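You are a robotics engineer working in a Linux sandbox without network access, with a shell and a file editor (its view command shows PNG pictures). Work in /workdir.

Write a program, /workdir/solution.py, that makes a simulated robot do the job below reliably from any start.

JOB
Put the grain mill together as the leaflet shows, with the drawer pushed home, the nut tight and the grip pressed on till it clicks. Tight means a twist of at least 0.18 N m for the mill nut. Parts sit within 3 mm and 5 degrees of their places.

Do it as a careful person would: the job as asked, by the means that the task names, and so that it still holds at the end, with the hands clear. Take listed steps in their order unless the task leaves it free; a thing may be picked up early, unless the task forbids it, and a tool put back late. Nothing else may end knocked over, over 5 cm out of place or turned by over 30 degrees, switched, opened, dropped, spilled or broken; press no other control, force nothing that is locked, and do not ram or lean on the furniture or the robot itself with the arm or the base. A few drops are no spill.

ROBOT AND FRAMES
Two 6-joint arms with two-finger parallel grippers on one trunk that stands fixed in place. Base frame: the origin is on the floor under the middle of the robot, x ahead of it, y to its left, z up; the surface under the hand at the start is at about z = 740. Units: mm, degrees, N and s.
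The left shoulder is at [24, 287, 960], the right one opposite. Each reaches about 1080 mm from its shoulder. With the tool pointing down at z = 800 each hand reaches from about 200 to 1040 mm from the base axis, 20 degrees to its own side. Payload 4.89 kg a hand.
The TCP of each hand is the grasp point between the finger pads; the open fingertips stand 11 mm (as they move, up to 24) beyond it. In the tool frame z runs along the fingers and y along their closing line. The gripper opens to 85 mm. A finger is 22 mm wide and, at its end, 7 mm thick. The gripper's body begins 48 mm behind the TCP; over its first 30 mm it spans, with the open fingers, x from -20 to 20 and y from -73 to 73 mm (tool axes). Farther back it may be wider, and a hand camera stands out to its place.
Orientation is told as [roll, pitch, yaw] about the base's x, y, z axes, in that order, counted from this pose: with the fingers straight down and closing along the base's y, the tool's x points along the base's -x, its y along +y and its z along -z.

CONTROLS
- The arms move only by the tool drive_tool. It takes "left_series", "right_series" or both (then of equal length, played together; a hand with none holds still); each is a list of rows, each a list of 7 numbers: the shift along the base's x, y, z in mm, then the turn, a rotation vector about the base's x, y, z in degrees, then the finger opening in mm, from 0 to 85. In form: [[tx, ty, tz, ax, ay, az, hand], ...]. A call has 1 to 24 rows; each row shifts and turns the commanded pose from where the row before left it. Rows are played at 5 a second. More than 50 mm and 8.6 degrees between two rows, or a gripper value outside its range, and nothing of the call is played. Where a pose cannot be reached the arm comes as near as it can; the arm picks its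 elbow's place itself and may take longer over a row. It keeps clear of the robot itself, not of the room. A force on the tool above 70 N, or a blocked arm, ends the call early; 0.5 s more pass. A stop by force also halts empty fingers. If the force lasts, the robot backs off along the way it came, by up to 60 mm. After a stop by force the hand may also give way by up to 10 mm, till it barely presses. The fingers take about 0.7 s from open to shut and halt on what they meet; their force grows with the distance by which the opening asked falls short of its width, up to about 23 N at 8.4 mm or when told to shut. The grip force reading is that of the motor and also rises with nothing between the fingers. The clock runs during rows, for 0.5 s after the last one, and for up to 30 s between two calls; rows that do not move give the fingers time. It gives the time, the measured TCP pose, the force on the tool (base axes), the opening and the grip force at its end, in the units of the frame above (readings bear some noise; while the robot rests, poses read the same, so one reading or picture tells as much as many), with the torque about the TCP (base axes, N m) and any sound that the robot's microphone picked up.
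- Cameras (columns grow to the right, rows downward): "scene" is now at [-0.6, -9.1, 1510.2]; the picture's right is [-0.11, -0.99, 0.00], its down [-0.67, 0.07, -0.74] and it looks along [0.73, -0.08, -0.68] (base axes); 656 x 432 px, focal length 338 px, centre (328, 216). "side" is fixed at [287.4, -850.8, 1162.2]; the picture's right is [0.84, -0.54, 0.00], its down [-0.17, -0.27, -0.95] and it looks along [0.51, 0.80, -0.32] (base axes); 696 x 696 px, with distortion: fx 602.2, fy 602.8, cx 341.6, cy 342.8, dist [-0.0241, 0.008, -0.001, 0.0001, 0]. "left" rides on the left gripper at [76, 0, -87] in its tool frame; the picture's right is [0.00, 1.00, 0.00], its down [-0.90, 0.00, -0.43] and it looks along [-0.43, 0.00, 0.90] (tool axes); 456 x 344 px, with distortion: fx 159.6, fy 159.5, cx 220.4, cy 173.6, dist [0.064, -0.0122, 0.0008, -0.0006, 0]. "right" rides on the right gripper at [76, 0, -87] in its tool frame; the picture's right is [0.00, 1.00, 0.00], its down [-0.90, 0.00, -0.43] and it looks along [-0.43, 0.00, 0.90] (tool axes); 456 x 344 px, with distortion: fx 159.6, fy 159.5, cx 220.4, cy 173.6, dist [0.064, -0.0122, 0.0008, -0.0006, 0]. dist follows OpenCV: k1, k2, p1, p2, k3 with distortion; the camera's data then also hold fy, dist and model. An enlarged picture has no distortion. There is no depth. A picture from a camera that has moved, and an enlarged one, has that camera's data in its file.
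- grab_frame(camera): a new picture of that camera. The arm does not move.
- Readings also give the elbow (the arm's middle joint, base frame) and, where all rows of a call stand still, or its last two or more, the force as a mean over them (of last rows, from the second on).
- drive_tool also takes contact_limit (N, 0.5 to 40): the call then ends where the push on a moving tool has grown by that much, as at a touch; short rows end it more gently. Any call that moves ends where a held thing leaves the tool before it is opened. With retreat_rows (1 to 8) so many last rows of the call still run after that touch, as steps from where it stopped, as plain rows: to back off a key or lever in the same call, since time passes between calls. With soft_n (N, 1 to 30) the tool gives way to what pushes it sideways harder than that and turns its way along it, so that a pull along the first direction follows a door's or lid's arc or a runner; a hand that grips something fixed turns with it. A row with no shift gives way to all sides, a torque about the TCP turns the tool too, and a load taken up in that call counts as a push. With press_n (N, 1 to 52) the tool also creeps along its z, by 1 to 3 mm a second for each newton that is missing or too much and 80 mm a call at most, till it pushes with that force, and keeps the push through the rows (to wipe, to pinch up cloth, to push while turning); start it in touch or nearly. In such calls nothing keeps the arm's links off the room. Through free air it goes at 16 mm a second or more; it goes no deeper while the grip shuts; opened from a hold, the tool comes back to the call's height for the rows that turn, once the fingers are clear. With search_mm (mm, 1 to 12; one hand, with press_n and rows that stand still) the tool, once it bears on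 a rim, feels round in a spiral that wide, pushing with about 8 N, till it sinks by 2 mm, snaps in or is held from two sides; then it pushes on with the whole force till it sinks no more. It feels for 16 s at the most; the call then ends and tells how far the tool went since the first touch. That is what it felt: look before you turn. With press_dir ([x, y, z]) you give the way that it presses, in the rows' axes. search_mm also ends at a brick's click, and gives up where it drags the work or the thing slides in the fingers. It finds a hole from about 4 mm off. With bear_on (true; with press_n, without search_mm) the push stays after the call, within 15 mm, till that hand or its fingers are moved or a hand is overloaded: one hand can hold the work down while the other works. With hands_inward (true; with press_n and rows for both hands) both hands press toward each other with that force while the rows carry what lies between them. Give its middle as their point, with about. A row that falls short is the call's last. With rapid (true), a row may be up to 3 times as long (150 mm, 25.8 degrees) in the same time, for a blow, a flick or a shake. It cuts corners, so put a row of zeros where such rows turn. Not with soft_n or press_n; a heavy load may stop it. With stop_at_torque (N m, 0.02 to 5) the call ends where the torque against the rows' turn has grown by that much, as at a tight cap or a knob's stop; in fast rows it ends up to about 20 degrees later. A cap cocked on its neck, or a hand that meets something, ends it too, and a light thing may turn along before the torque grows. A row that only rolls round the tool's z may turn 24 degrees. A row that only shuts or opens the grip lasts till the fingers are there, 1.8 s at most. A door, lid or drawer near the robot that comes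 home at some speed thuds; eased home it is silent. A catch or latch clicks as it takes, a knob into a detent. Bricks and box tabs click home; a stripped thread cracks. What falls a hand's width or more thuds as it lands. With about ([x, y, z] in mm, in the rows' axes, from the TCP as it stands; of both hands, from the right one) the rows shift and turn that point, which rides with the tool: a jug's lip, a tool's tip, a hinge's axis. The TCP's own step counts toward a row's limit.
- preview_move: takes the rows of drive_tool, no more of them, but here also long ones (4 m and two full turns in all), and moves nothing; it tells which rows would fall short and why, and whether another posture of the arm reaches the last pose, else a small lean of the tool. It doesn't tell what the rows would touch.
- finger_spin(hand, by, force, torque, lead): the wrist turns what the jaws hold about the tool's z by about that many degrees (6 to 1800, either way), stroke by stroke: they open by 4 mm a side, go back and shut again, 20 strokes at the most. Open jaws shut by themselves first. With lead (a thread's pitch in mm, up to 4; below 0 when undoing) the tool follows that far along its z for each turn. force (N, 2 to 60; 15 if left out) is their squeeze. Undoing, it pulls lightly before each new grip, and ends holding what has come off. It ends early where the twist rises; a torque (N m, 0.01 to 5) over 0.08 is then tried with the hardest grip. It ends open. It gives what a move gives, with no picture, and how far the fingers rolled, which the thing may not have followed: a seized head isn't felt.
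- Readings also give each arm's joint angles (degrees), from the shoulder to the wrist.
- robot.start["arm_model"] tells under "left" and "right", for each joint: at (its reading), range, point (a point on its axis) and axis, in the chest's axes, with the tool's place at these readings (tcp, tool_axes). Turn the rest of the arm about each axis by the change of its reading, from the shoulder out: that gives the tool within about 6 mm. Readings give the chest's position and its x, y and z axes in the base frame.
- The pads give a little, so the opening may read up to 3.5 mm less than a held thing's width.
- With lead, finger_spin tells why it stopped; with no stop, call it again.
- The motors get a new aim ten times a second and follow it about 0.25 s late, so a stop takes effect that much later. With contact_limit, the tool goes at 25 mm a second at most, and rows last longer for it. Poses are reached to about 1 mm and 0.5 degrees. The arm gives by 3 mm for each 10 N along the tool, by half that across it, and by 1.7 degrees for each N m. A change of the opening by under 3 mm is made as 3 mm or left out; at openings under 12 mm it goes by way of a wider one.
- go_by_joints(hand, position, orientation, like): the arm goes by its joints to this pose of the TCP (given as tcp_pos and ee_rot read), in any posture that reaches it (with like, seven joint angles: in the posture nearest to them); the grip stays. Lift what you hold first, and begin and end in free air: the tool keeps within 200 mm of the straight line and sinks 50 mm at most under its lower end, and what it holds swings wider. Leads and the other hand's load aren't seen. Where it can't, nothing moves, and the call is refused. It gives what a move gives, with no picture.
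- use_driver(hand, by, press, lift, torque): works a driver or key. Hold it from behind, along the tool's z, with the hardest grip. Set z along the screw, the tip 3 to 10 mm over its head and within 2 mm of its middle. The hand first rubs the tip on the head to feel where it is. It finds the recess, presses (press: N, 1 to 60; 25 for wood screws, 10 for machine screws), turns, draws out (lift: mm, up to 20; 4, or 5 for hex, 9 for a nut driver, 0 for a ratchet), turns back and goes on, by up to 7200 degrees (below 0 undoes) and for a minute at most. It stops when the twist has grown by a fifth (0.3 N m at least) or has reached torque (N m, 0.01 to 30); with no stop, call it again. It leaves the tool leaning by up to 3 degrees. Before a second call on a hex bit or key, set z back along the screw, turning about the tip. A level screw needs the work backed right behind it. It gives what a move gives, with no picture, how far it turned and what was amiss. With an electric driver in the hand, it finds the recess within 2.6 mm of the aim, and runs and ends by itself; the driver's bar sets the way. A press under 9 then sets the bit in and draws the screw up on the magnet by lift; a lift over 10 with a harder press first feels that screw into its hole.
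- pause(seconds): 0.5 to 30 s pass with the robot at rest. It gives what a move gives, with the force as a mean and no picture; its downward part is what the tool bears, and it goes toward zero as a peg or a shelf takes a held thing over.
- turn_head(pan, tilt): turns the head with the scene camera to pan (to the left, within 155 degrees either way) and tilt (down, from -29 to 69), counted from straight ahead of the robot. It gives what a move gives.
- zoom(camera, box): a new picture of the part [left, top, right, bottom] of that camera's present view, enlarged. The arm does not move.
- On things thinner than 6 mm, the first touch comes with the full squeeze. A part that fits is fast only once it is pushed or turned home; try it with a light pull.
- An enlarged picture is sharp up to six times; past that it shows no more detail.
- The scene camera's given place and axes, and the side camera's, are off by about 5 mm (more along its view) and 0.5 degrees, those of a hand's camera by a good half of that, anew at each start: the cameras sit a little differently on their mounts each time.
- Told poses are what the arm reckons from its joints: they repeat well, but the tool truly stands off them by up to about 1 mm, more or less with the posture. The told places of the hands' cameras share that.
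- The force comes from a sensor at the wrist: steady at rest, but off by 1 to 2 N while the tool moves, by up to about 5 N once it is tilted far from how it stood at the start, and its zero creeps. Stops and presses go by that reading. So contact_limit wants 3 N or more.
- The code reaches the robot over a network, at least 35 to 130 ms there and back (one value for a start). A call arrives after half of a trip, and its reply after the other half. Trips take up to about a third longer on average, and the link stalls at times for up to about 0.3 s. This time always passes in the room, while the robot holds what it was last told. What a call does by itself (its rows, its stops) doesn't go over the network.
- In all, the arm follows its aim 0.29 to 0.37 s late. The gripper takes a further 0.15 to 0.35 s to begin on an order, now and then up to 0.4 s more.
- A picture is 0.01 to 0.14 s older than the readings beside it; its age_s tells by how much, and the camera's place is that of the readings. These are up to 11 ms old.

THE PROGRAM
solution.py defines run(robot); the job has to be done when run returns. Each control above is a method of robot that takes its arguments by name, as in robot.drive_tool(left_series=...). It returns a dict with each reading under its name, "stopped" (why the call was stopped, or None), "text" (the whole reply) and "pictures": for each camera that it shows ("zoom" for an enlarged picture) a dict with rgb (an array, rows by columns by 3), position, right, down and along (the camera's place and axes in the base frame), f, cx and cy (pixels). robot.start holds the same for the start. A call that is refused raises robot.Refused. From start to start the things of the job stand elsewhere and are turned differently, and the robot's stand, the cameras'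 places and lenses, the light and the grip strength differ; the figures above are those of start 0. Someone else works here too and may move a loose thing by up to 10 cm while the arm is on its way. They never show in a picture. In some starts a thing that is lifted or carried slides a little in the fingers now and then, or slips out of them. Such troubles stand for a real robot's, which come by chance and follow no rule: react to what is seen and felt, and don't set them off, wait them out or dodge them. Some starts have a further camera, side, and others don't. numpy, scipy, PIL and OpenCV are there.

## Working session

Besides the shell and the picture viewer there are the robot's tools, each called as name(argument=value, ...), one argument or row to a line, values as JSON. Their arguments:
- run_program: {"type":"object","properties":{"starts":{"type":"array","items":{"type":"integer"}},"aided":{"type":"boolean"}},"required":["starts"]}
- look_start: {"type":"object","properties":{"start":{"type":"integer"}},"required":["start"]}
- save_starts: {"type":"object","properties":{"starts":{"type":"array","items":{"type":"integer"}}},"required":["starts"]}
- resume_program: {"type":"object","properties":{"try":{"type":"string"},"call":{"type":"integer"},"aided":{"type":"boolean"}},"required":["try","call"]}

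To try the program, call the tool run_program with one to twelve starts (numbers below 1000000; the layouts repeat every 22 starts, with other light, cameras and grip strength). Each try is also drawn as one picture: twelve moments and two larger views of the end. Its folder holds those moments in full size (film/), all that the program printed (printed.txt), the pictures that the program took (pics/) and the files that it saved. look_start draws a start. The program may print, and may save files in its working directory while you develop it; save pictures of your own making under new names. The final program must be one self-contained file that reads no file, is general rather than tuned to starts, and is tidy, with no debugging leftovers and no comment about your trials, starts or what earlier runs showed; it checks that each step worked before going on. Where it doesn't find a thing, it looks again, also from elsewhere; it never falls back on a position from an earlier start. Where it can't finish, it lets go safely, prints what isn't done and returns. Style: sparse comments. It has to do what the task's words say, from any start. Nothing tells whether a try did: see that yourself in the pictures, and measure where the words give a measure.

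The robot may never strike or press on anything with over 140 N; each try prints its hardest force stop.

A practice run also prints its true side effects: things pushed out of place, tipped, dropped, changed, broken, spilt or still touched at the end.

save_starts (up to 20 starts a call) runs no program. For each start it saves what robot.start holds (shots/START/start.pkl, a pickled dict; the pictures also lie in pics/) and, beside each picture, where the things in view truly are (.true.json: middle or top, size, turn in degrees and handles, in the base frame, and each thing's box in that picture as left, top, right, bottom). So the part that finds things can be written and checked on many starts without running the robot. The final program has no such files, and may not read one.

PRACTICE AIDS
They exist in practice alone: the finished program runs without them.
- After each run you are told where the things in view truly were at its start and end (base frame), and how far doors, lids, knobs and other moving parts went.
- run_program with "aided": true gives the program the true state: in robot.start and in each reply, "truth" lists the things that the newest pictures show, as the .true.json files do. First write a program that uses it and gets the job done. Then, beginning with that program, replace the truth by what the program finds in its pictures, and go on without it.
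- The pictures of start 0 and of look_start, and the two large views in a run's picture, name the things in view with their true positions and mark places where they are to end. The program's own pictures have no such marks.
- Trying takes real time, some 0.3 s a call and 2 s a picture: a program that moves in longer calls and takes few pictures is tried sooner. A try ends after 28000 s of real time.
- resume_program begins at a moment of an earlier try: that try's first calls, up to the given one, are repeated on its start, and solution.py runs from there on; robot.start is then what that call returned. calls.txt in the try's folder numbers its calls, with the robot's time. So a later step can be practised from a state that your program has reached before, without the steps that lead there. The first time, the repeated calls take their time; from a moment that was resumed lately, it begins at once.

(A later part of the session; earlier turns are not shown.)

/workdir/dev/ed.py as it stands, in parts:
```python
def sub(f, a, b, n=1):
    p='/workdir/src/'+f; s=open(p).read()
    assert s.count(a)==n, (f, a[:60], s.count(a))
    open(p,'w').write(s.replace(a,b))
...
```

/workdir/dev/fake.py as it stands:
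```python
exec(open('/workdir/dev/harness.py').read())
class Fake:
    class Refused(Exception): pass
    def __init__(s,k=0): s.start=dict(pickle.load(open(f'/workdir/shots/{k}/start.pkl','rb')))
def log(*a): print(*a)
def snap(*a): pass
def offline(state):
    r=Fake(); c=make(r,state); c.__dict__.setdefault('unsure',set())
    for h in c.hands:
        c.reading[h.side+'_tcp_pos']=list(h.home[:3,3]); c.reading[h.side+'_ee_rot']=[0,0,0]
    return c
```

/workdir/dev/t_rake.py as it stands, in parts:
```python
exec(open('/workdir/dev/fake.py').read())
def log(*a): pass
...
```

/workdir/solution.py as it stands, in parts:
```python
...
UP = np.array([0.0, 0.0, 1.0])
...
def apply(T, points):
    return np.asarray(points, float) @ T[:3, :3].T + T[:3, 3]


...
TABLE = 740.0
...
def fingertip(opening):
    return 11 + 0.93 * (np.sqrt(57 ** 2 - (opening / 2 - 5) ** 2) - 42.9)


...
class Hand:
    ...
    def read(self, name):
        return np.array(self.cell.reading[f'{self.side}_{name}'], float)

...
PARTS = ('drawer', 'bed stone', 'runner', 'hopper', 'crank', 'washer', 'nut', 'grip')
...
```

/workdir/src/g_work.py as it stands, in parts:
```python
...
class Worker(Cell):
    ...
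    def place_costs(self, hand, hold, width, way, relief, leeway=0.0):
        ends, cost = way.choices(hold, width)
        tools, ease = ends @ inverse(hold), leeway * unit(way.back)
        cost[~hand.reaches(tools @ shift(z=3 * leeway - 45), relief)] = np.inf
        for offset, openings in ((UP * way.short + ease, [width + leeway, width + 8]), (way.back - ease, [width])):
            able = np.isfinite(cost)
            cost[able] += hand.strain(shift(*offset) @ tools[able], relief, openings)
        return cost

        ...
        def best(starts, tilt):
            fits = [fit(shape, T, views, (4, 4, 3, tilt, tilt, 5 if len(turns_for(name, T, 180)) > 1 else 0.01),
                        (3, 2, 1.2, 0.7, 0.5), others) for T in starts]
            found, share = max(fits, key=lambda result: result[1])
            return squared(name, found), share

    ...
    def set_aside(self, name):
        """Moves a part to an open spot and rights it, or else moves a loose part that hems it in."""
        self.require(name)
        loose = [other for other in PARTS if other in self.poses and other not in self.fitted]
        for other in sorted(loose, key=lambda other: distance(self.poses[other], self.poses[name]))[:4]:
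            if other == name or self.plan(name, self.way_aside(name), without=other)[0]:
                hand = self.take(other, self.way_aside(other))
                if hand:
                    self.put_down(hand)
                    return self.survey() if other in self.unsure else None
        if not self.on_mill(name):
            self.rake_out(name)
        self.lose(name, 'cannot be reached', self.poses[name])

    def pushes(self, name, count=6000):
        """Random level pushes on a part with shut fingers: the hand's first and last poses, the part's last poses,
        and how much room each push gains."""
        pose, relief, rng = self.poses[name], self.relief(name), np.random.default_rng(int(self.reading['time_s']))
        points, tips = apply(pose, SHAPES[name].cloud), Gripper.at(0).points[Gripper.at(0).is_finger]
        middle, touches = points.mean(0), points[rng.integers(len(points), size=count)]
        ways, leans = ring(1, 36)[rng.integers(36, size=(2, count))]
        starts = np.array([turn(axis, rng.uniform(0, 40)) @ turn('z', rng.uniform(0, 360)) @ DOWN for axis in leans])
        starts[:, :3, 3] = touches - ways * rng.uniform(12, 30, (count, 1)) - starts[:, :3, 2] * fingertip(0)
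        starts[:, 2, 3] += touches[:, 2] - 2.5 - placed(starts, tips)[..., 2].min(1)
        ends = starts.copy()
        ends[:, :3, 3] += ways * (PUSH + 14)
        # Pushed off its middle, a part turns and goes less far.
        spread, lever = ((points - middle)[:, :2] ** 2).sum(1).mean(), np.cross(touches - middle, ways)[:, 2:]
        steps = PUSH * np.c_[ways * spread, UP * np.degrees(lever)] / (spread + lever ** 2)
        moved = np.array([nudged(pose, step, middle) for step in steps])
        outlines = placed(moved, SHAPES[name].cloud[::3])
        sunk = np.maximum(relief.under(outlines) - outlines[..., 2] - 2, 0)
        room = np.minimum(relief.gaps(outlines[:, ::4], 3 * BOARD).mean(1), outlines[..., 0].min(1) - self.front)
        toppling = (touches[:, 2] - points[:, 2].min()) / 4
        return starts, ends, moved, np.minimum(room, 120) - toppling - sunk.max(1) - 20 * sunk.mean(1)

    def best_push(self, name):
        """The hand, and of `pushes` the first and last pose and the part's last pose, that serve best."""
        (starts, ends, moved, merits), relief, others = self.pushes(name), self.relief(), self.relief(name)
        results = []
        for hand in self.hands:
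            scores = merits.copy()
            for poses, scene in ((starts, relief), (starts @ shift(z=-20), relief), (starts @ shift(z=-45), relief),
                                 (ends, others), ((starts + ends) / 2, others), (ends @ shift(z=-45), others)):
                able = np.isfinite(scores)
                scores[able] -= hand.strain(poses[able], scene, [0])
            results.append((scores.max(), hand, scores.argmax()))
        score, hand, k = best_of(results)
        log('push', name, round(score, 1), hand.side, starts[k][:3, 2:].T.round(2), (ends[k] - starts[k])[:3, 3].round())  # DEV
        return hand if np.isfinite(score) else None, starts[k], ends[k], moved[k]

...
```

```bash
cd /workdir && cp dev/solution_067.py solution.py && ls runs | tail -2 && grep -v -E "^ *[0-9.]+ (still|tip|notch)" runs/$(ls runs | tail -1)/log.txt | cut -c1-170 | head -90
```

```text
069_start87
070_start87
 769.0 find crank 0.4 ERR[-1.8 -1.1  1.6] yaw-0.3 t14
 809.1 rummage crank 0.46 ERR[-2.3 -0.3 -2.8] yaw-0.3 t14 0
 809.1 rummage crank 0.54 ERR[-2.8 -0.5  0.5] yaw-0.2 t14 2
 809.1 rummage crank 0.51 ERR[-1.2 -1.2  1.6] yaw-0.3 t14 9
 840.4 STATE before_crank 406
 846.9 refit crank 0.73 0.41 14.4
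 846.9 study crank 0.73 0.8 moved [ 2.8 -0.5 -5.5] tilt 14.4 ERR[-0.  -1.1  1.2] yaw-0.4 t14
 851.0 refit crank 0.72 0.48 13.9
 851.0 study crank 0.72 0.79 moved [ 3.2 -0.6 -5. ] tilt 13.9 ERR[ 0.3 -1.1  1.8] yaw-0.2 t14
 851.0 plan crank Way inf None None
 856.5 refit crank 0.78 0.39 14.2
 856.5 study crank 0.78 0.83 moved [ 1.  -0.1 -0.2] tilt 14.2 ERR[ 1.3 -1.3  1.6] yaw-0.1 t14
 860.6 refit crank 0.75 0.45 13.9
 860.6 study crank 0.75 0.78 moved [ 0.6  0.2 -0.1] tilt 13.9 ERR[ 0.9 -0.9  1.8] yaw-0.2 t14
 860.6 plan crank Way inf None None
 860.6 plan crank WayAside inf None None
 860.6 plan crank WayAside inf None None
 860.6 plan crank WayAside inf None None
 860.6 plan crank WayAside inf None None
 860.6 push crank 57.6 left [[ -0.07   0.4   -0.91]
 [804.06  51.4  777.91]] [-49.  41.   0.]
 871.8 feel [ -2.7  15.2 -34.7] None [804.9  48.5 783.7] [-0.9  0.4 -0.1] 0.0
 873.9 feel [-0.8  2.9 -7.8] None [804.   50.8 776.6] [-1.   0.4  0.7] 0.0
 876.8 feel [-49.   41.1   0. ] stopped in row 12 [777.1  71.5 779.6] [-0.6  0.1 -0.3] 0.0
 880.0 SETBACK the crank had to be pushed clear
 881.1 STATE setback425 425
 906.3 find crank 0.51 ERR[ 1.  -1.7  2.1] yaw1.3 t16
 949.9 rummage crank 0.56 ERR[-1.1  0.2 -3.6] yaw-0.5 t16 0
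 949.9 rummage crank 0.48 ERR[95.2 46.   5.5] yaw122.2 t16 6
 949.9 rummage crank 0.68 ERR[ 0.7 -1.5  1.8] yaw0.0 t16 16
 989.1 refit crank 0.77 0.39 16.5
 989.1 study crank 0.77 0.83 moved [-0.2  0.7  0.3] tilt 16.5 ERR[ 0.5 -0.8  1.2] yaw-0.3 t16
 998.4 refit crank 0.76 0.49 16.8
 998.4 study crank 0.76 0.82 moved [0.1 0.3 0.3] tilt 16.8 ERR[ 0.8 -1.1  1.3] yaw-0.2 t16
 998.4 plan crank Way 5.2 right (array([-0.18,  0.11, -0.98]), array([ 0.,  0., 24.]), 3.7)
1010.8 refit crank 0.75 0.53 16.0
1010.8 study crank 0.75 0.8 moved [-1.3  0.4 -0.7] tilt 16.0 ERR[-0.5 -0.8  0.5] yaw-0.2 t16
1013.2 refit crank 0.71 0.5 15.8
1013.2 study crank 0.71 0.76 moved [-1.4  0.5 -0.3] tilt 15.8 ERR[-0.6 -0.7  0.9] yaw-0.3 t16
1013.2 plan crank Way 4.9 right (array([-0.17,  0.1 , -0.98]), array([ 0.,  0., 24.]), 3.7)
1019.5 feel [ -4.5   2.5 -25.5] None [775.2  62.3 774.9] [ 0.1 -0.1  0. ] 48.6
1021.2 feel [-1.5  0.  -5.4] None [773.4  62.3 770. ] [ 0.3 -0.8  0.1] 48.6
1022.6 closed crank 31.2 36.0 [ 2.7 -0.7  0.1] [ 0.6 -0.5  0.3]
1024.5 lifted 31.2 [ 0.1 -1.2 -2.4] [ 0.18  0.03 -0.09]
1024.5 load crank 0.75 [-0.07  0.16  0.26] [-4.  -0.9  0.7] ERR[-1.  -0.   1.9] yaw0.2 t15
1033.3 mill housing 0.83 [-0.1 -0.  -1.8] 0.6 ERR[-1.1 -1.3  1.7] yaw0.3 t0
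1033.3 hex 0.84 -0.2 ERR[-1.9 -0.6  1.3] yaw-60.0 t0
1035.8 load crank 0.8 [-0.35  0.39 -0.5 ] [-0.9 -0.4 -0.1] ERR[-1.2 -0.9  1.7] yaw-0.1 t1
1041.5 feel [ -0.  -0. -20.] None [622.6 -12.3 952.6] [-1.7 -1.3  1.8] 31.2
1042.9 feel [ -0.   -0.  -10.7] stopped in row 4  [622.6 -12.3 952.6] [-0.8  0.2 -1.4] 31.2
1047.4 feel [ -0.   -0.  -13.3] stopped in row 14 [623.4 -12.5 945.2] [-0.7 -0.2 -2.3] 31.2
1050.0 feel [-0.  -0.  -5.9] stopped in row 6  [622.9 -12.6 945.1] [-0.2 -0.4 -1.8] 31.2
1050.0 bears crank [ 0.3 -0.1  0.2] [-0.2 -0.4 -1.8]
1057.1 mill housing 0.93 [ 0.4 -0.7  0.2] -0.1 ERR[-0.8 -1.3  1.8] yaw0.3 t0
1057.1 confirm crank 0.72 [-0.7 -0.3  0.1] 0.3 -0.3 ERR[-1.7 -0.2  1.6] yaw-0.4 t0
1058.7 STATE before_washer 523
1058.7 plan washer Way 2.5 right (array([-0., -0., -1.]), array([ 0.,  0., 17.]), 0.0)
1064.4 refit washer 0.84 0.84 1.0
1064.4 study washer 0.84 0.89 moved [ 0.8 -0.7 -0. ] tilt 0.0 ERR[-0.7 -1.  -0. ] yaw90.3 t0
1066.7 refit washer 0.8 0.8 1.4
1066.7 study washer 0.8 0.86 moved [ 0.8 -0.4 -0. ] tilt 0.0 ERR[-0.7 -0.7 -0. ] yaw90.3 t0
1066.7 plan washer Way 2.4 right (array([ 0.,  0., -1.]), array([ 0.,  0., 17.]), 0.0)
1073.2 feel [  0.   0. -26.] None [ 654.1 -331.1  779.4] [-0.1  0.1  0. ] 41.4
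1075.7 feel [  0.2   0.4 -11.3] stopped in row 10 [ 653.5 -331.3  770.3] [-0.9 -0.8  0.5] 41.4
1077.9 closed washer 25.5 36.8 [-1.3 -0.1  2.3] [-0.8 -0.4 -0.6]
1079.8 lifted 25.5 [-0.6 -0.2 -1.1] [ 0.03 -0.07 -0.03]
1079.8 load washer 0.8 [-0.46  0.11 -0.47] [ 0.7 -0.1 -0. ] ERR[-0.3 -0.3  0.3] yaw90.3 t0
1089.6 mill housing 0.76 [ 0.2  0.2 -0.3] 0.1 ERR[-0.6 -1.1  1.6] yaw0.4 t0
1092.5 load washer 0.83 [ 0.19  0.49 -0.4 ] [-0.2  0.7  0. ] ERR[-0.5  0.2  1. ] yaw90.6 t1
1097.7 feel [ -0.   -0.  -11.8] None [623.1 -14.2 952.6] [-0.9 -0.3  0. ] 25.5
1099.2 feel [ -0.   -0.  -10.6] stopped in row 4  [623.1 -14.2 952.1] [-0.4 -0.1  0.6] 25.5
1101.9 feel [ -0.   -0.  -11.9] stopped in row 6  [623.4 -14.4 952. ] [-0.6  0.1  0.4] 25.5
1101.9 bears washer [ 0.7 -0.4  7. ] [-0.6  0.1  0.4]
1109.1 mill housing 0.86 [ 0.  -0.5  0.3] -0.1 ERR[-0.9 -1.3  2.1] yaw0.3 t0
1109.1 confirm washer 0.91 [ 0.1  0.8 -1.3] 0.5 -0.0 ERR[-1.1 -0.5  0.4] yaw89.3 t0
1110.6 STATE before_nut 562
1110.6 plan nut Way 1.4 right (array([-0., -0., -1.]), array([ 0.,  0., 31.]), 1.0)
1115.1 refit nut 0.81 0.81 0.4
1115.1 study nut 0.81 0.89 moved [ 0.4 -0.5  2.2] tilt 0.0 ERR[-1.3 -0.9  2.2] yaw-22.0 t0
1117.9 refit nut 0.81 0.82 0.5
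1117.9 study nut 0.82 0.9 moved [ 0.5 -0.5  1.7] tilt 0.0 ERR[-1.2 -0.9  1.7] yaw-22.0 t0
1117.9 plan nut Way 1.4 right (array([ 0., -0., -1.]), array([ 0.,  0., 31.]), 1.0)
1125.0 feel [  0.  -0. -26.] None [ 503.5 -286.9  779.2] [ 0.  -0.5 -0.4] 48.3
1126.8 feel [ 0.3  0.  -6.7] None [ 503.6 -286.9  772.7] [-0.3 -0.6  0. ] 48.3
1128.8 closed nut 28.1 37.0 [-0.5 -0.5  0.1] [-0.2 -0.1  0.2]
1130.7 lifted 28.1 [-0.4 -0.2 -0.8] [ 0.03 -0.02 -0.04]
1130.7 load nut 0.76 [-0.29  0.79  0.05] [ 0.5 -0.   0. ] ERR[-1.4 -0.2  1.6] yaw-16.9 t0
1140.7 mill housing 0.77 [-0.   0.1 -0.4] 0.0 ERR[-0.9 -1.2  1.7] yaw0.3 t0
1143.5 load nut 0.81 [-0.64  0.37  0.51] [-0.5  0.4  0. ] ERR[-0.8  0.1  1.5] yaw-17.0 t1
1149.0 feel [-0.  -0.  -7.7] stopped in row 2  [623.3 -13.8 971.8] [0.2 0.  0.1] 27.7
```

```bash
cd /workdir && cat > /tmp/e2.py <<'E'
exec(open('/workdir/dev/ed.py').read())
sub('g_work.py', """        for offset, openings in ((UP * way.short + ease, [width + leeway, width + 8]), (way.back - ease, [width])):
""", """        for offset, openings in ((UP * way.short + ease, [width + leeway, width + 8]), (way.back - ease, [width])):
""")
sub('g_work.py', '''        """Random level pushes on a part with shut fingers: the hand's first and last poses, the part's last poses,
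        and how much room each push gains."""''', '''        """Level pushes on a part with shut fingers, drawn at random: the hand's first and last poses, the part's
        last poses, and the merit of each push by the room that it leaves."""''')
sub('g_work.py', '''        """The hand, and of `pushes` the first and last pose and the part's last pose, that serve best."""''',
                 '''        """The hand that can make the best of the pushes, if any can, and that push's three poses."""''')
sub('g_work.py', "return hand if np.isfinite(score) else None, starts[k], ends[k], moved[k]", "return (hand if np.isfinite(score) else None), starts[k], ends[k], moved[k]")
sub('g_work.py', '''"""Moves a part to an open spot and rights it, or else moves a loose part that hems it in."""''',
                 '''"""Moves a part to an open spot and rights it; else moves a loose part that hems it in, or pushes it."""''')
E
python /tmp/e2.py && python build.py && awk 'length>120' solution.py | wc -l && grep -n -E "DEV|log\(|snap\(|pickle|open\(" solution.py; python -m pyflakes solution.py 2>/dev/null; python -c "import solution" && diff dev/solution_067.py solution.py; cp solution.py dev/solution_071.py; cp -r src dev/src_071
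```

```text
0
533:        logs = np.log(blurred(self.rgb, 1.0) + 4)
768:    return np.log(cv2.remap(view.tone.mean(2), uv.reshape(len(uv), -1, 2), None, cv2.INTER_LINEAR,
970a971,975
>     def gaps(self, points, height):
>         """How far each point is, on the level, from whatever stands higher than this over the table."""
>         taken = np.argwhere(self.height[::4, ::4] > TABLE + height) * 4 * self.CELL + self.ORIGIN
>         return cKDTree(taken).query(points[..., :2])[0]
> 
1580a1586
> PUSH = 50.0
1650c1656
<         for offset, openings in ((UP * way.short + ease, [width, width + 8]), (way.back - ease, [width])):
---
>         for offset, openings in ((UP * way.short + ease, [width + leeway, width + 8]), (way.back - ease, [width])):
1940,1941c1946
<         taken = cKDTree(np.argwhere(self.relief(name).height[::4, ::4] > TABLE + 1) * 4 * Relief.CELL + Relief.ORIGIN)
<         best = []
---
>         relief, best = self.relief(name), []
1945c1950
<             room = np.minimum(taken.query(spots)[0] - SHAPES[name].radius, 90)
---
>             room = np.minimum(relief.gaps(spots, 1) - SHAPES[name].radius, 90)
1962c1967
<         """Moves a part to an open spot and rights it, or else moves a loose part that hems it in."""
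---
>         """Moves a part to an open spot and rights it; else moves a loose part that hems it in, or pushes it."""
1970a1976,1977
>         if not self.on_mill(name):
>             self.rake_out(name)
1971a1979,2028
> 
>     def pushes(self, name, count=6000):
>         """Level pushes on a part with shut fingers, drawn at random: the hand's first and last poses, the part's
>         last poses, and the merit of each push by the room that it leaves."""
>         pose, relief, rng = self.poses[name], self.relief(name), np.random.default_rng(int(self.reading['time_s']))
>         points, tips = apply(pose, SHAPES[name].cloud), Gripper.at(0).points[Gripper.at(0).is_finger]
>         middle, touches = points.mean(0), points[rng.integers(len(points), size=count)]
>         ways, leans = ring(1, 36)[rng.integers(36, size=(2, count))]
>         starts = np.array([turn(axis, rng.uniform(0, 40)) @ turn('z', rng.uniform(0, 360)) @ DOWN for axis in leans])
>         starts[:, :3, 3] = touches - ways * rng.uniform(12, 30, (count, 1)) - starts[:, :3, 2] * fingertip(0)
>         starts[:, 2, 3] += touches[:, 2] - 2.5 - placed(starts, tips)[..., 2].min(1)
>         ends = starts.copy()
>         ends[:, :3, 3] += ways * (PUSH + 14)
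>         # Pushed off its middle, a part turns and goes less far.
>         spread, lever = ((points - middle)[:, :2] ** 2).sum(1).mean(), np.cross(touches - middle, ways)[:, 2:]
>         steps = PUSH * np.c_[ways * spread, UP * np.degrees(lever)] / (spread + lever ** 2)
>         moved = np.array([nudged(pose, step, middle) for step in steps])
>         outlines = placed(moved, SHAPES[name].cloud[::3])
>         sunk = np.maximum(relief.under(outlines) - outlines[..., 2] - 2, 0)
>         room = np.minimum(relief.gaps(outlines[:, ::4], 3 * BOARD).mean(1), outlines[..., 0].min(1) - self.front)
>         toppling = (touches[:, 2] - points[:, 2].min()) / 4
>         return starts, ends, moved, np.minimum(room, 120) - toppling - sunk.max(1) - 20 * sunk.mean(1)
> 
>     def best_push(self, name):
>         """The hand that can make the best of the pushes, if any can, and that push's three poses."""
>         (starts, ends, moved, merits), relief, others = self.pushes(name), self.relief(), self.relief(name)
>         results = []
>         for hand in self.hands:
>             scores = merits.copy()
>             for poses, scene in ((starts, relief), (starts @ shift(z=-20), relief), (starts @ shift(z=-45), relief),
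>                                  (ends, others), ((starts + ends) / 2, others), (ends @ shift(z=-45), others)):
>                 able = np.isfinite(scores)
>                 scores[able] -= hand.strain(poses[able], scene, [0])
>             results.append((scores.max(), hand, scores.argmax()))
>         score, hand, k = best_of(results)
>         return (hand if np.isfinite(score) else None), starts[k], ends[k], moved[k]
> 
>     def rake_out(self, name):
>         """Pushes a part that no grasp reaches toward open table, if the shut fingers can get behind it."""
>         hand, start, end, moved = self.best_push(name)
>         if hand:
>             hand.set_fingers(0)
>             hand.travel(start @ shift(z=-45))
>             if hand.feel(start[:3, 2] * 38, 5, 4) or hand.feel(start[:3, 3] - UP * 2 - hand.pose[:3, 3], 4, 1.2):
>                 hand.slide(UP * 1.2)
>             hand.feel((end - start)[:3, 3], 10, 4)
>             hand.slide((start - end)[:3, 3] / 12)
>             hand.withdraw(0)
>             self.lost.pop(name, None)
>             self.lose(name, 'had to be pushed clear', moved)
```

```bash
cd /workdir && cat > dev/t_rake2.py <<'E'
exec(open('/workdir/dev/fake.py').read())
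import resource
for name in PARTS:
    c=offline(f"/workdir/runs/069_start87/state_before_{name.replace(' ','_')}.pkl")
    print(name, resource.getrusage(0).ru_maxrss//1024,'MB before'); t0=time.time(); hand,s,e,m=c.best_push(name)
    print('   ',round(time.time()-t0,1),'s',resource.getrusage(0).ru_maxrss//1024,'MB','tip height',round(apply(s,(0,0,fingertip(0)))[2]-TABLE,1),(m-c.poses[name])[:3,3].round())
E
python dev/t_rake2.py; cmp solution.py dev/solution_071.py && echo built
```

```text
drawer 110 MB before
push drawer 116.0 right [[  -0.     -0.25   -0.97]
 [ 683.6  -167.44  776.83]] [-64.   0.   0.]
    2.6 s 484 MB tip height 13.7 [-25. -18.   0.]
bed stone 484 MB before
push bed stone 117.9 left [[ -0.12   0.1   -0.99]
 [593.23 127.46 773.65]] [-63.  11.   0.]
    2.3 s 495 MB tip height 10.0 [-45.   8.   0.]
runner 495 MB before
push runner 117.9 left [[  0.04   0.25  -0.97]
 [579.6  216.72 776.89]] [ 0. 64.  0.]
    2.0 s 495 MB tip height 13.7 [-0. 50.  0.]
hopper 495 MB before
push hopper 101.2 left [[ -0.26   0.31  -0.92]
 [748.84 146.36 839.54]] [-55.  32.   0.]
    2.4 s 495 MB tip height 77.6 [-41.  24.   0.]
crank 495 MB before
push crank 91.2 right [[  -0.06    0.32   -0.95]
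 [ 782.47 -273.67  784.98]] [-41.  49.   0.]
    1.6 s 497 MB tip height 22.4 [-31.  37.   0.]
washer 497 MB before
push washer 74.3 right [[  -0.     -0.45   -0.89]
 [ 679.59 -293.25  778.34]] [-41. -49.   0.]
    1.7 s 510 MB tip height 17.0 [-31. -37.   0.]
nut 510 MB before
push nut 118.2 right [[   0.11   -0.62   -0.78]
 [ 497.79 -239.56  766.92]] [-22. -60.   0.]
    2.0 s 533 MB tip height 8.3 [ -8. -21.   0.]
grip 533 MB before
push grip 118.0 right [[   0.29    0.5    -0.81]
 [ 662.33 -358.45  776.9 ]] [63. 11.  0.]
    1.5 s 536 MB tip height 17.4 [23. 25.  0.]
built
```

run_program(
  starts=[109,89,90,91,92,93],
)

```text
start 109: the program ran to its end; ended at 903 s after 443 calls; force stops 0; side effects: none; picture: runs/071_start109/film.png
truly, at the start (base frame, mm): mill housing middle [662.0, -13.0, 841.0], turned -86.0 degrees; bed stone middle [532.0, 137.0, 758.0], turned -76.0 degrees; runner stone middle [580.0, 280.0, 790.0], turned -90.0 degrees; hopper middle [688.0, 197.0, 795.0], turned 108.0 degrees; crank middle [763.0, -209.0, 771.0], turned 73.0 degrees; thrust washer middle [655.0, -330.0, 758.0], turned -90.0 degrees; flour drawer middle [603.0, -215.0, 774.0], turned -90.0 degrees; crank grip middle [713.0, -328.0, 761.0], turned 7.0 degrees; mill nut middle [505.0, -286.0, 748.0], turned 22.0 degrees; stone board middle [655.0, 220.0, 744.0], turned -90.0 degrees; crank board middle [655.0, -260.0, 748.0], turned -90.0 degrees; mill leaflet middle [929.0, -29.0, 873.0], turned -88.0 degrees
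truly, at the end (base frame, mm): mill housing middle [626.0, -11.0, 841.0], turned -85.0 degrees; bed stone middle [626.0, -11.0, 834.0], turned -85.0 degrees; runner stone middle [626.0, -12.0, 886.0], turned -145.0 degrees; hopper middle [625.0, -12.0, 868.0], turned 84.0 degrees; crank middle [627.0, -25.0, 935.0], turned -85.0 degrees; thrust washer middle [626.0, -11.0, 929.0], turned -58.0 degrees; flour drawer middle [609.0, -13.0, 780.0], turned -85.0 degrees; crank grip middle [633.0, -96.0, 948.0], turned 58.0 degrees; mill nut middle [626.0, -11.0, 939.0], turned -179.0 degrees
truly, parts that move: light switch rocker turns from -7 (shut) to 7 (open) degrees: -7 at the start, -7 to -7 on the way, -7 at the end

start 89: the program ran to its end; ended at 1150 s after 598 calls; force stops 0; side effects: none; picture: runs/071_start89/film.png
truly, at the start (base frame, mm): mill housing middle [825.0, 35.0, 841.0], turned -83.0 degrees; bed stone middle [666.0, 217.0, 758.0], turned -115.0 degrees; runner stone middle [713.0, 345.0, 790.0], turned -92.0 degrees; hopper middle [814.0, 225.0, 795.0], turned -6.0 degrees; crank middle [933.0, -292.0, 763.0], turned 167.0 degrees; thrust washer middle [817.0, -282.0, 758.0], turned -93.0 degrees; flour drawer middle [700.0, -171.0, 774.0], turned -1.0 degrees; crank grip middle [836.0, -129.0, 761.0], turned 30.0 degrees; mill nut middle [653.0, -272.0, 748.0], turned 2.0 degrees; stone board middle [786.0, 283.0, 744.0], turned -92.0 degrees
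truly, at the end (base frame, mm): mill housing middle [626.0, 36.0, 841.0], turned -83.0 degrees; bed stone middle [626.0, 36.0, 834.0], turned -83.0 degrees; runner stone middle [626.0, 36.0, 886.0], turned -84.0 degrees; hopper middle [625.0, 36.0, 868.0], turned -37.0 degrees; crank middle [627.0, 22.0, 935.0], turned -85.0 degrees; thrust washer middle [626.0, 36.0, 929.0], turned -84.0 degrees; flour drawer middle [609.0, 35.0, 780.0], turned -83.0 degrees; crank grip middle [634.0, -49.0, 948.0], turned -9.0 degrees; mill nut middle [626.0, 36.0, 939.0], turned -47.0 degrees
truly, parts that move: light switch rocker turns from -7 (shut) to 7 (open) degrees: -7 at the start, -7 to -7 on the way, -7 at the end
Setback: the nut slipped out of the fingers.
Setback: the nut is not where it was.
Setback: the nut slipped out of the fingers.

start 90: the program ran to its end; ended at 1035 s after 524 calls; force stops 0; side effects: none; picture: runs/071_start90/film.png
truly, at the start (base frame, mm): mill housing middle [798.0, 135.0, 841.0], turned 87.0 degrees; bed stone middle [726.0, 350.0, 758.0], turned -155.0 degrees; runner stone middle [780.0, 430.0, 790.0], turned -90.0 degrees; hopper middle [919.0, 372.0, 795.0], turned -112.0 degrees; crank middle [922.0, -77.0, 771.0], turned -90.0 degrees; thrust washer middle [837.0, -174.0, 758.0], turned -90.0 degrees; flour drawer middle [770.0, -48.0, 774.0], turned 156.0 degrees; crank grip middle [976.0, -301.0, 753.0], turned -141.0 degrees; mill nut middle [719.0, -174.0, 756.0], turned -74.0 degrees; crank board middle [837.0, -104.0, 748.0], turned -90.0 degrees
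truly, at the end (base frame, mm): mill housing middle [641.0, 134.0, 841.0], turned 72.0 degrees; bed stone middle [640.0, 134.0, 834.0], turned -109.0 degrees; runner stone middle [641.0, 135.0, 886.0], turned -109.0 degrees; hopper middle [641.0, 134.0, 868.0], turned -122.0 degrees; crank middle [645.0, 147.0, 935.0], turned 70.0 degrees; thrust washer middle [641.0, 134.0, 929.0], turned -57.0 degrees; flour drawer middle [657.0, 129.0, 780.0], turned 72.0 degrees; crank grip middle [670.0, 214.0, 949.0], turned 96.0 degrees; mill nut middle [641.0, 134.0, 939.0], turned -108.0 degrees
Setback: the crank cannot be placed from this grasp.
Setback: the grip slipped out of the fingers.

start 91: the program ran to its end; ended at 899 s after 414 calls; force stops 0; side effects: none; picture: runs/071_start91/film.png
truly, at the start (base frame, mm): mill housing middle [885.0, -72.0, 841.0], turned 80.0 degrees; bed stone middle [794.0, 153.0, 758.0], turned 11.0 degrees; runner stone middle [827.0, 235.0, 790.0], turned -79.0 degrees; hopper middle [954.0, 249.0, 795.0], turned 31.0 degrees; crank middle [990.0, -283.0, 771.0], turned -90.0 degrees; thrust washer middle [905.0, -380.0, 758.0], turned -90.0 degrees; flour drawer middle [785.0, -251.0, 774.0], turned 84.0 degrees; crank grip middle [890.0, -205.0, 761.0], turned -178.0 degrees; mill nut middle [799.0, -385.0, 756.0], turned -36.0 degrees; crank board middle [905.0, -310.0, 748.0], turned -90.0 degrees
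truly, at the end (base frame, mm): mill housing middle [696.0, -73.0, 841.0], turned 45.0 degrees; bed stone middle [696.0, -73.0, 834.0], turned 45.0 degrees; runner stone middle [695.0, -73.0, 886.0], turned -76.0 degrees; hopper middle [696.0, -73.0, 868.0], turned 12.0 degrees; crank middle [705.0, -64.0, 935.0], turned 43.0 degrees; thrust washer middle [696.0, -72.0, 929.0], turned -70.0 degrees; flour drawer middle [708.0, -85.0, 780.0], turned 45.0 degrees; crank grip middle [757.0, -15.0, 948.0], turned 169.0 degrees; mill nut middle [696.0, -73.0, 939.0], turned -141.0 degrees

start 92: the program ran to its end; ended at 905 s after 439 calls; force stops 0; side effects: none; picture: runs/071_start92/film.png
truly, at the start (base frame, mm): mill housing middle [864.0, -2.0, 841.0], turned -89.0 degrees; bed stone middle [717.0, 183.0, 758.0], turned 161.0 degrees; runner stone middle [768.0, 313.0, 790.0], turned -96.0 degrees; hopper middle [912.0, 223.0, 795.0], turned -11.0 degrees; crank middle [940.0, -233.0, 771.0], turned -90.0 degrees; thrust washer middle [855.0, -330.0, 758.0], turned -90.0 degrees; flour drawer middle [825.0, -207.0, 774.0], turned -128.0 degrees; crank grip middle [978.0, -365.0, 761.0], turned -76.0 degrees; mill nut middle [737.0, -334.0, 756.0], turned 15.0 degrees; stone board middle [836.0, 246.0, 744.0], turned -96.0 degrees; crank board middle [855.0, -260.0, 748.0], turned -90.0 degrees
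truly, at the end (base frame, mm): mill housing middle [639.0, 2.0, 841.0], turned -80.0 degrees; bed stone middle [639.0, 2.0, 834.0], turned 99.0 degrees; runner stone middle [640.0, 2.0, 886.0], turned -142.0 degrees; hopper middle [639.0, 2.0, 868.0], turned -34.0 degrees; crank middle [642.0, -11.0, 935.0], turned -81.0 degrees; thrust washer middle [639.0, 2.0, 930.0], turned -77.0 degrees; flour drawer middle [622.0, -1.0, 780.0], turned -80.0 degrees; crank grip middle [652.0, -81.0, 949.0], turned -75.0 degrees; mill nut middle [639.0, 2.0, 940.0], turned 61.0 degrees
truly, parts that move: light switch rocker turns from -7 (shut) to 7 (open) degrees: -7 at the start, -7 to -7 on the way, -7 at the end

start 93: the program ran to its end; ended at 937 s after 428 calls; force stops 0; side effects: none; picture: runs/071_start93/film.png
truly, at the start (base frame, mm): mill housing middle [884.0, -20.0, 841.0], turned -90.0 degrees; bed stone middle [829.0, 125.0, 758.0], turned -148.0 degrees; runner stone middle [780.0, 287.0, 790.0], turned -90.0 degrees; hopper middle [939.0, 296.0, 795.0], turned 65.0 degrees; crank middle [944.0, -216.0, 771.0], turned -91.0 degrees; thrust washer middle [847.0, -324.0, 758.0], turned -95.0 degrees; flour drawer middle [746.0, -209.0, 774.0], turned 20.0 degrees; crank grip middle [914.0, -365.0, 761.0], turned -128.0 degrees; mill nut middle [772.0, -318.0, 756.0], turned -95.0 degrees; crank board middle [853.0, -255.0, 748.0], turned -95.0 degrees; stone board middle [855.0, 227.0, 744.0], turned -90.0 degrees
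truly, at the end (base frame, mm): mill housing middle [655.0, -16.0, 841.0], turned -79.0 degrees; bed stone middle [655.0, -17.0, 834.0], turned -80.0 degrees; runner stone middle [655.0, -17.0, 886.0], turned -138.0 degrees; hopper middle [655.0, -17.0, 868.0], turned 40.0 degrees; crank middle [657.0, -30.0, 935.0], turned -80.0 degrees; thrust washer middle [655.0, -17.0, 929.0], turned -81.0 degrees; flour drawer middle [639.0, -20.0, 780.0], turned -79.0 degrees; crank grip middle [670.0, -100.0, 949.0], turned -104.0 degrees; mill nut middle [655.0, -16.0, 939.0], turned -141.0 degrees
truly, parts that move: light switch rocker turns from -7 (shut) to 7 (open) degrees: -7 at the start, -7 to -7 on the way, -7 at the end
```

run_program(
  starts=[94,95,96,97,99,106],
)

```text
start 94: the program ran to its end; ended at 969 s after 466 calls; force stops 0; side effects: none; picture: runs/072_start94/film.png
truly, at the start (base frame, mm): mill housing middle [848.0, -36.0, 841.0], turned -88.0 degrees; bed stone middle [717.0, 117.0, 758.0], turned -9.0 degrees; runner stone middle [762.0, 282.0, 790.0], turned -88.0 degrees; hopper middle [899.0, 242.0, 795.0], turned 93.0 degrees; crank middle [929.0, -227.0, 771.0], turned 95.0 degrees; thrust washer middle [855.0, -330.0, 758.0], turned -90.0 degrees; flour drawer middle [803.0, -215.0, 774.0], turned -90.0 degrees; crank grip middle [926.0, -450.0, 753.0], turned 17.0 degrees; mill nut middle [741.0, -305.0, 756.0], turned 102.0 degrees; stone board middle [839.0, 225.0, 744.0], turned -88.0 degrees
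truly, at the end (base frame, mm): mill housing middle [644.0, -26.0, 841.0], turned -76.0 degrees; bed stone middle [644.0, -26.0, 834.0], turned -77.0 degrees; runner stone middle [644.0, -26.0, 886.0], turned -136.0 degrees; hopper middle [644.0, -26.0, 868.0], turned 75.0 degrees; crank middle [647.0, -40.0, 935.0], turned -75.0 degrees; thrust washer middle [644.0, -26.0, 929.0], turned -91.0 degrees; flour drawer middle [627.0, -30.0, 780.0], turned -76.0 degrees; crank grip middle [666.0, -109.0, 948.0], turned 50.0 degrees; mill nut middle [644.0, -26.0, 939.0], turned 93.0 degrees
truly, parts that move: light switch rocker turns from -7 (shut) to 7 (open) degrees: -7 at the start, -7 to -7 on the way, -7 at the end

start 95: the program ran to its end; ended at 904 s after 442 calls; force stops 0; side effects: none; picture: runs/072_start95/film.png
truly, at the start (base frame, mm): mill housing middle [795.0, 75.0, 841.0], turned -93.0 degrees; bed stone middle [793.0, 221.0, 758.0], turned -106.0 degrees; runner stone middle [726.0, 383.0, 790.0], turned -90.0 degrees; hopper middle [864.0, 353.0, 795.0], turned -49.0 degrees; crank middle [890.0, -133.0, 771.0], turned -90.0 degrees; thrust washer middle [805.0, -230.0, 758.0], turned -90.0 degrees; flour drawer middle [722.0, -117.0, 774.0], turned 11.0 degrees; crank grip middle [816.0, -64.0, 761.0], turned 130.0 degrees; mill nut middle [654.0, -233.0, 748.0], turned -35.0 degrees; crank board middle [805.0, -160.0, 748.0], turned -90.0 degrees
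truly, at the end (base frame, mm): mill housing middle [623.0, 74.0, 841.0], turned -106.0 degrees; bed stone middle [623.0, 74.0, 834.0], turned -106.0 degrees; runner stone middle [623.0, 74.0, 886.0], turned -106.0 degrees; hopper middle [623.0, 74.0, 868.0], turned -72.0 degrees; crank middle [619.0, 62.0, 935.0], turned -106.0 degrees; thrust washer middle [623.0, 74.0, 930.0], turned -54.0 degrees; flour drawer middle [606.0, 79.0, 780.0], turned -106.0 degrees; crank grip middle [599.0, -7.0, 949.0], turned 119.0 degrees; mill nut middle [623.0, 74.0, 940.0], turned 36.0 degrees

start 96: the program ran to its end; ended at 865 s after 400 calls; force stops 0; side effects: none; picture: runs/072_start96/film.png
truly, at the start (base frame, mm): mill housing middle [861.0, -8.0, 841.0], turned -94.0 degrees; bed stone middle [776.0, 218.0, 758.0], turned -99.0 degrees; runner stone middle [761.0, 303.0, 790.0], turned -78.0 degrees; hopper middle [941.0, 277.0, 795.0], turned -102.0 degrees; crank middle [923.0, -241.0, 771.0], turned 102.0 degrees; thrust washer middle [855.0, -330.0, 758.0], turned -90.0 degrees; flour drawer middle [725.0, -219.0, 774.0], turned -165.0 degrees; crank grip middle [882.0, -450.0, 753.0], turned 69.0 degrees; mill nut middle [826.0, -281.0, 756.0], turned 71.0 degrees; crank board middle [855.0, -260.0, 748.0], turned -90.0 degrees; stone board middle [847.0, 260.0, 744.0], turned -78.0 degrees
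truly, at the end (base frame, mm): mill housing middle [649.0, -6.0, 841.0], turned -112.0 degrees; bed stone middle [650.0, -6.0, 834.0], turned -112.0 degrees; runner stone middle [650.0, -7.0, 886.0], turned -111.0 degrees; hopper middle [649.0, -6.0, 868.0], turned -115.0 degrees; crank middle [645.0, -19.0, 935.0], turned -111.0 degrees; thrust washer middle [649.0, -7.0, 929.0], turned -62.0 degrees; flour drawer middle [633.0, -1.0, 780.0], turned -112.0 degrees; crank grip middle [619.0, -86.0, 949.0], turned 83.0 degrees; mill nut middle [649.0, -6.0, 939.0], turned 44.0 degrees
truly, parts that move: light switch rocker turns from -7 (shut) to 7 (open) degrees: -7 at the start, -7 to -7 on the way, -7 at the end

start 97: the program ran to its end; ended at 1279 s after 640 calls; force stops 0; side effects: none; picture: runs/072_start97/film.png
truly, at the start (base frame, mm): mill housing middle [770.0, -21.0, 841.0], turned -79.0 degrees; bed stone middle [825.0, 134.0, 758.0], turned 161.0 degrees; runner stone middle [649.0, 294.0, 790.0], turned -94.0 degrees; hopper middle [821.0, 282.0, 795.0], turned -87.0 degrees; crank middle [840.0, -233.0, 771.0], turned -90.0 degrees; thrust washer middle [755.0, -330.0, 758.0], turned -90.0 degrees; flour drawer middle [681.0, -223.0, 774.0], turned -45.0 degrees; crank grip middle [930.0, -409.0, 753.0], turned 159.0 degrees; mill nut middle [680.0, -330.0, 756.0], turned -90.0 degrees; crank board middle [755.0, -260.0, 748.0], turned -90.0 degrees; stone board middle [720.0, 230.0, 744.0], turned -94.0 degrees
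truly, at the end (base frame, mm): mill housing middle [625.0, -20.0, 841.0], turned -72.0 degrees; bed stone middle [625.0, -20.0, 834.0], turned 106.0 degrees; runner stone middle [625.0, -19.0, 886.0], turned -130.0 degrees; hopper middle [625.0, -19.0, 868.0], turned -117.0 degrees; crank middle [629.0, -32.0, 935.0], turned -70.0 degrees; thrust washer middle [625.0, -21.0, 930.0], turned -41.0 degrees; flour drawer middle [609.0, -25.0, 780.0], turned -72.0 degrees; crank grip middle [654.0, -99.0, 949.0], turned -148.0 degrees; mill nut middle [625.0, -20.0, 940.0], turned 18.0 degrees
truly, parts that move: light switch rocker turns from -7 (shut) to 7 (open) degrees: -7 at the start, -7 to -7 on the way, -7 at the end
Setback: the washer cannot be placed from this grasp.
Setback: the washer slipped out of the fingers.
Setback: the washer slipped out of the fingers.

start 99: the program ran to its end; ended at 883 s after 425 calls; force stops 0; side effects: none; picture: runs/072_start99/film.png
truly, at the start (base frame, mm): mill housing middle [760.0, -27.0, 841.0], turned -90.0 degrees; bed stone middle [642.0, 132.0, 758.0], turned 49.0 degrees; runner stone middle [657.0, 287.0, 790.0], turned -97.0 degrees; hopper middle [801.0, 155.0, 795.0], turned 96.0 degrees; crank middle [843.0, -247.0, 771.0], turned -94.0 degrees; thrust washer middle [751.0, -337.0, 758.0], turned -94.0 degrees; flour drawer middle [717.0, -218.0, 774.0], turned 179.0 degrees; crank grip middle [870.0, -375.0, 761.0], turned 73.0 degrees; mill nut middle [652.0, -321.0, 756.0], turned -35.0 degrees; crank board middle [756.0, -267.0, 748.0], turned -94.0 degrees; stone board middle [724.0, 218.0, 744.0], turned -97.0 degrees
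truly, at the end (base frame, mm): mill housing middle [624.0, -25.0, 841.0], turned -89.0 degrees; bed stone middle [624.0, -25.0, 834.0], turned 92.0 degrees; runner stone middle [624.0, -25.0, 886.0], turned -147.0 degrees; hopper middle [623.0, -24.0, 868.0], turned 92.0 degrees; crank middle [625.0, -38.0, 935.0], turned -87.0 degrees; thrust washer middle [624.0, -25.0, 929.0], turned -69.0 degrees; flour drawer middle [607.0, -25.0, 780.0], turned -89.0 degrees; crank grip middle [629.0, -110.0, 948.0], turned 117.0 degrees; mill nut middle [624.0, -25.0, 939.0], turned -89.0 degrees
truly, parts that move: light switch rocker turns from -7 (shut) to 7 (open) degrees: -7 at the start, -7 to -7 on the way, -7 at the end

start 106: the program ran to its end; ended at 1041 s after 502 calls; force stops 0; side effects: none; picture: runs/072_start106/film.png
truly, at the start (base frame, mm): mill housing middle [755.0, -27.0, 841.0], turned -83.0 degrees; bed stone middle [846.0, 169.0, 758.0], turned 22.0 degrees; runner stone middle [660.0, 288.0, 790.0], turned -77.0 degrees; hopper middle [826.0, 312.0, 795.0], turned -14.0 degrees; crank middle [861.0, -227.0, 767.0], turned 64.0 degrees; thrust washer middle [755.0, -330.0, 758.0], turned -90.0 degrees; flour drawer middle [703.0, -215.0, 774.0], turned -90.0 degrees; crank grip middle [934.0, -414.0, 753.0], turned 147.0 degrees; mill nut middle [714.0, -303.0, 756.0], turned -89.0 degrees; crank board middle [755.0, -260.0, 748.0], turned -90.0 degrees; stone board middle [747.0, 246.0, 744.0], turned -77.0 degrees
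truly, at the end (base frame, mm): mill housing middle [626.0, -23.0, 841.0], turned -74.0 degrees; bed stone middle [627.0, -23.0, 834.0], turned -74.0 degrees; runner stone middle [627.0, -23.0, 886.0], turned -135.0 degrees; hopper middle [626.0, -23.0, 868.0], turned -38.0 degrees; crank middle [630.0, -36.0, 935.0], turned -76.0 degrees; thrust washer middle [627.0, -24.0, 929.0], turned -77.0 degrees; flour drawer middle [610.0, -28.0, 780.0], turned -74.0 degrees; crank grip middle [648.0, -105.0, 948.0], turned 173.0 degrees; mill nut middle [626.0, -23.0, 939.0], turned -128.0 degrees
truly, parts that move: light switch rocker turns from -7 (shut) to 7 (open) degrees: -7 at the start, -7 to -7 on the way, -7 at the end
Setback: the drawer has shifted in the fingers.
Setback: the drawer slipped out of the fingers.
```

View /workdir/runs/072_start97/film.png

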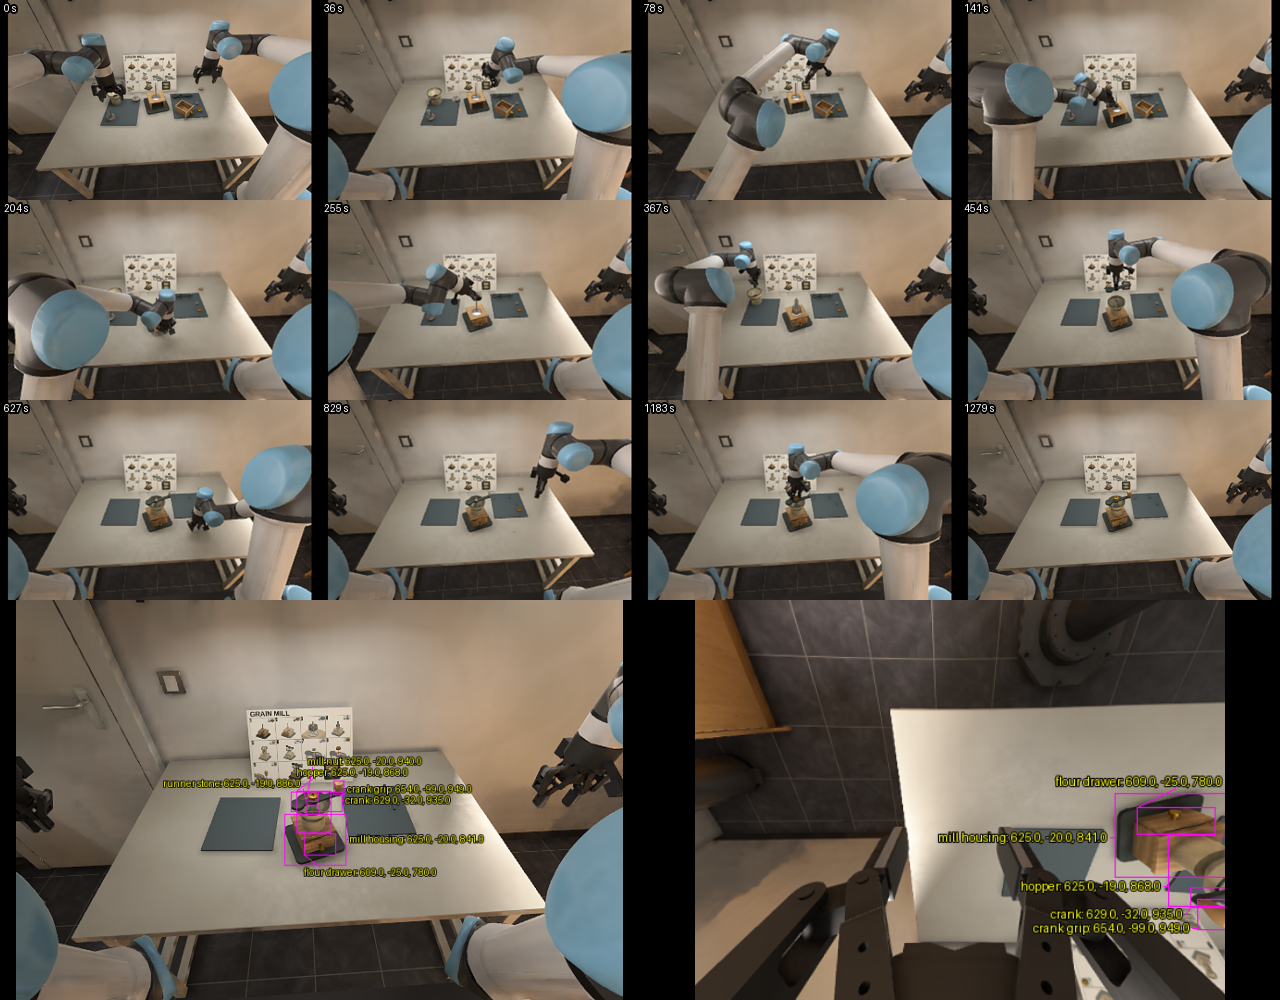

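```bash
cd /workdir && cmp solution.py dev/solution_071.py && cmp solution.py runs/072_start106/solution.py && echo "same file as tried"; grep -n -E "^\s*(import|from) " solution.py; grep -n -E "open\(|pickle|truth|workdir|DEV|exec\(" solution.py; grep -n "print(" solution.py; grep -n -E "#" solution.py | grep -v -- "-----"
```

```text
same file as tried
3:import contextlib
4:import itertools
5:from collections import namedtuple
6:from functools import cached_property, lru_cache, partial
8:import cv2
9:import numpy as np
10:from scipy.ndimage import grey_closing
11:from scipy.spatial import cKDTree
12:from scipy.spatial.transform import Rotation
2433:                print(f'Setback: {setback}.')
2450:                print(f'Setback: {setback}.')
2475:        print('Not done:', ', '.join(name for name in PARTS if name not in cell.fitted))
317:# The ways in which each part can rest on a level floor, the usual one first.
478:# Warmth, greenness, lightness and grain of each paint against the table top: usual values, and how far they stray.
624:# How each thing is sought: the paint that gives it away, that paint's height and its distance from the thing's
625:# anchor, the turns to try, and the anchor.
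813:# The corners of the hand that a folded wrist brings near the forearm.
1331:# Grasps that only serve to set a part aside or to turn it over.
1382:        # A choice among no candidates or a pose out of reach ends in a ValueError or LookupError.
1499:            # The holes in these parts resemble a washer.
1520:                # A washer on its rim is unlikely, and any straight edge resembles one.
1523:            # Under its parts the housing looks alike from all four sides.
1771:            # On its edge the crank shows little but a line.
1844:        # A grasp close to the floor takes its height from a touch.
1992:        # Pushed off its middle, a part turns and goes less far.
2034:# How far above its seat a part may be when the fingers leave it.
2373:            # A grip that is already on the pin shows where the crank has swung to.
```

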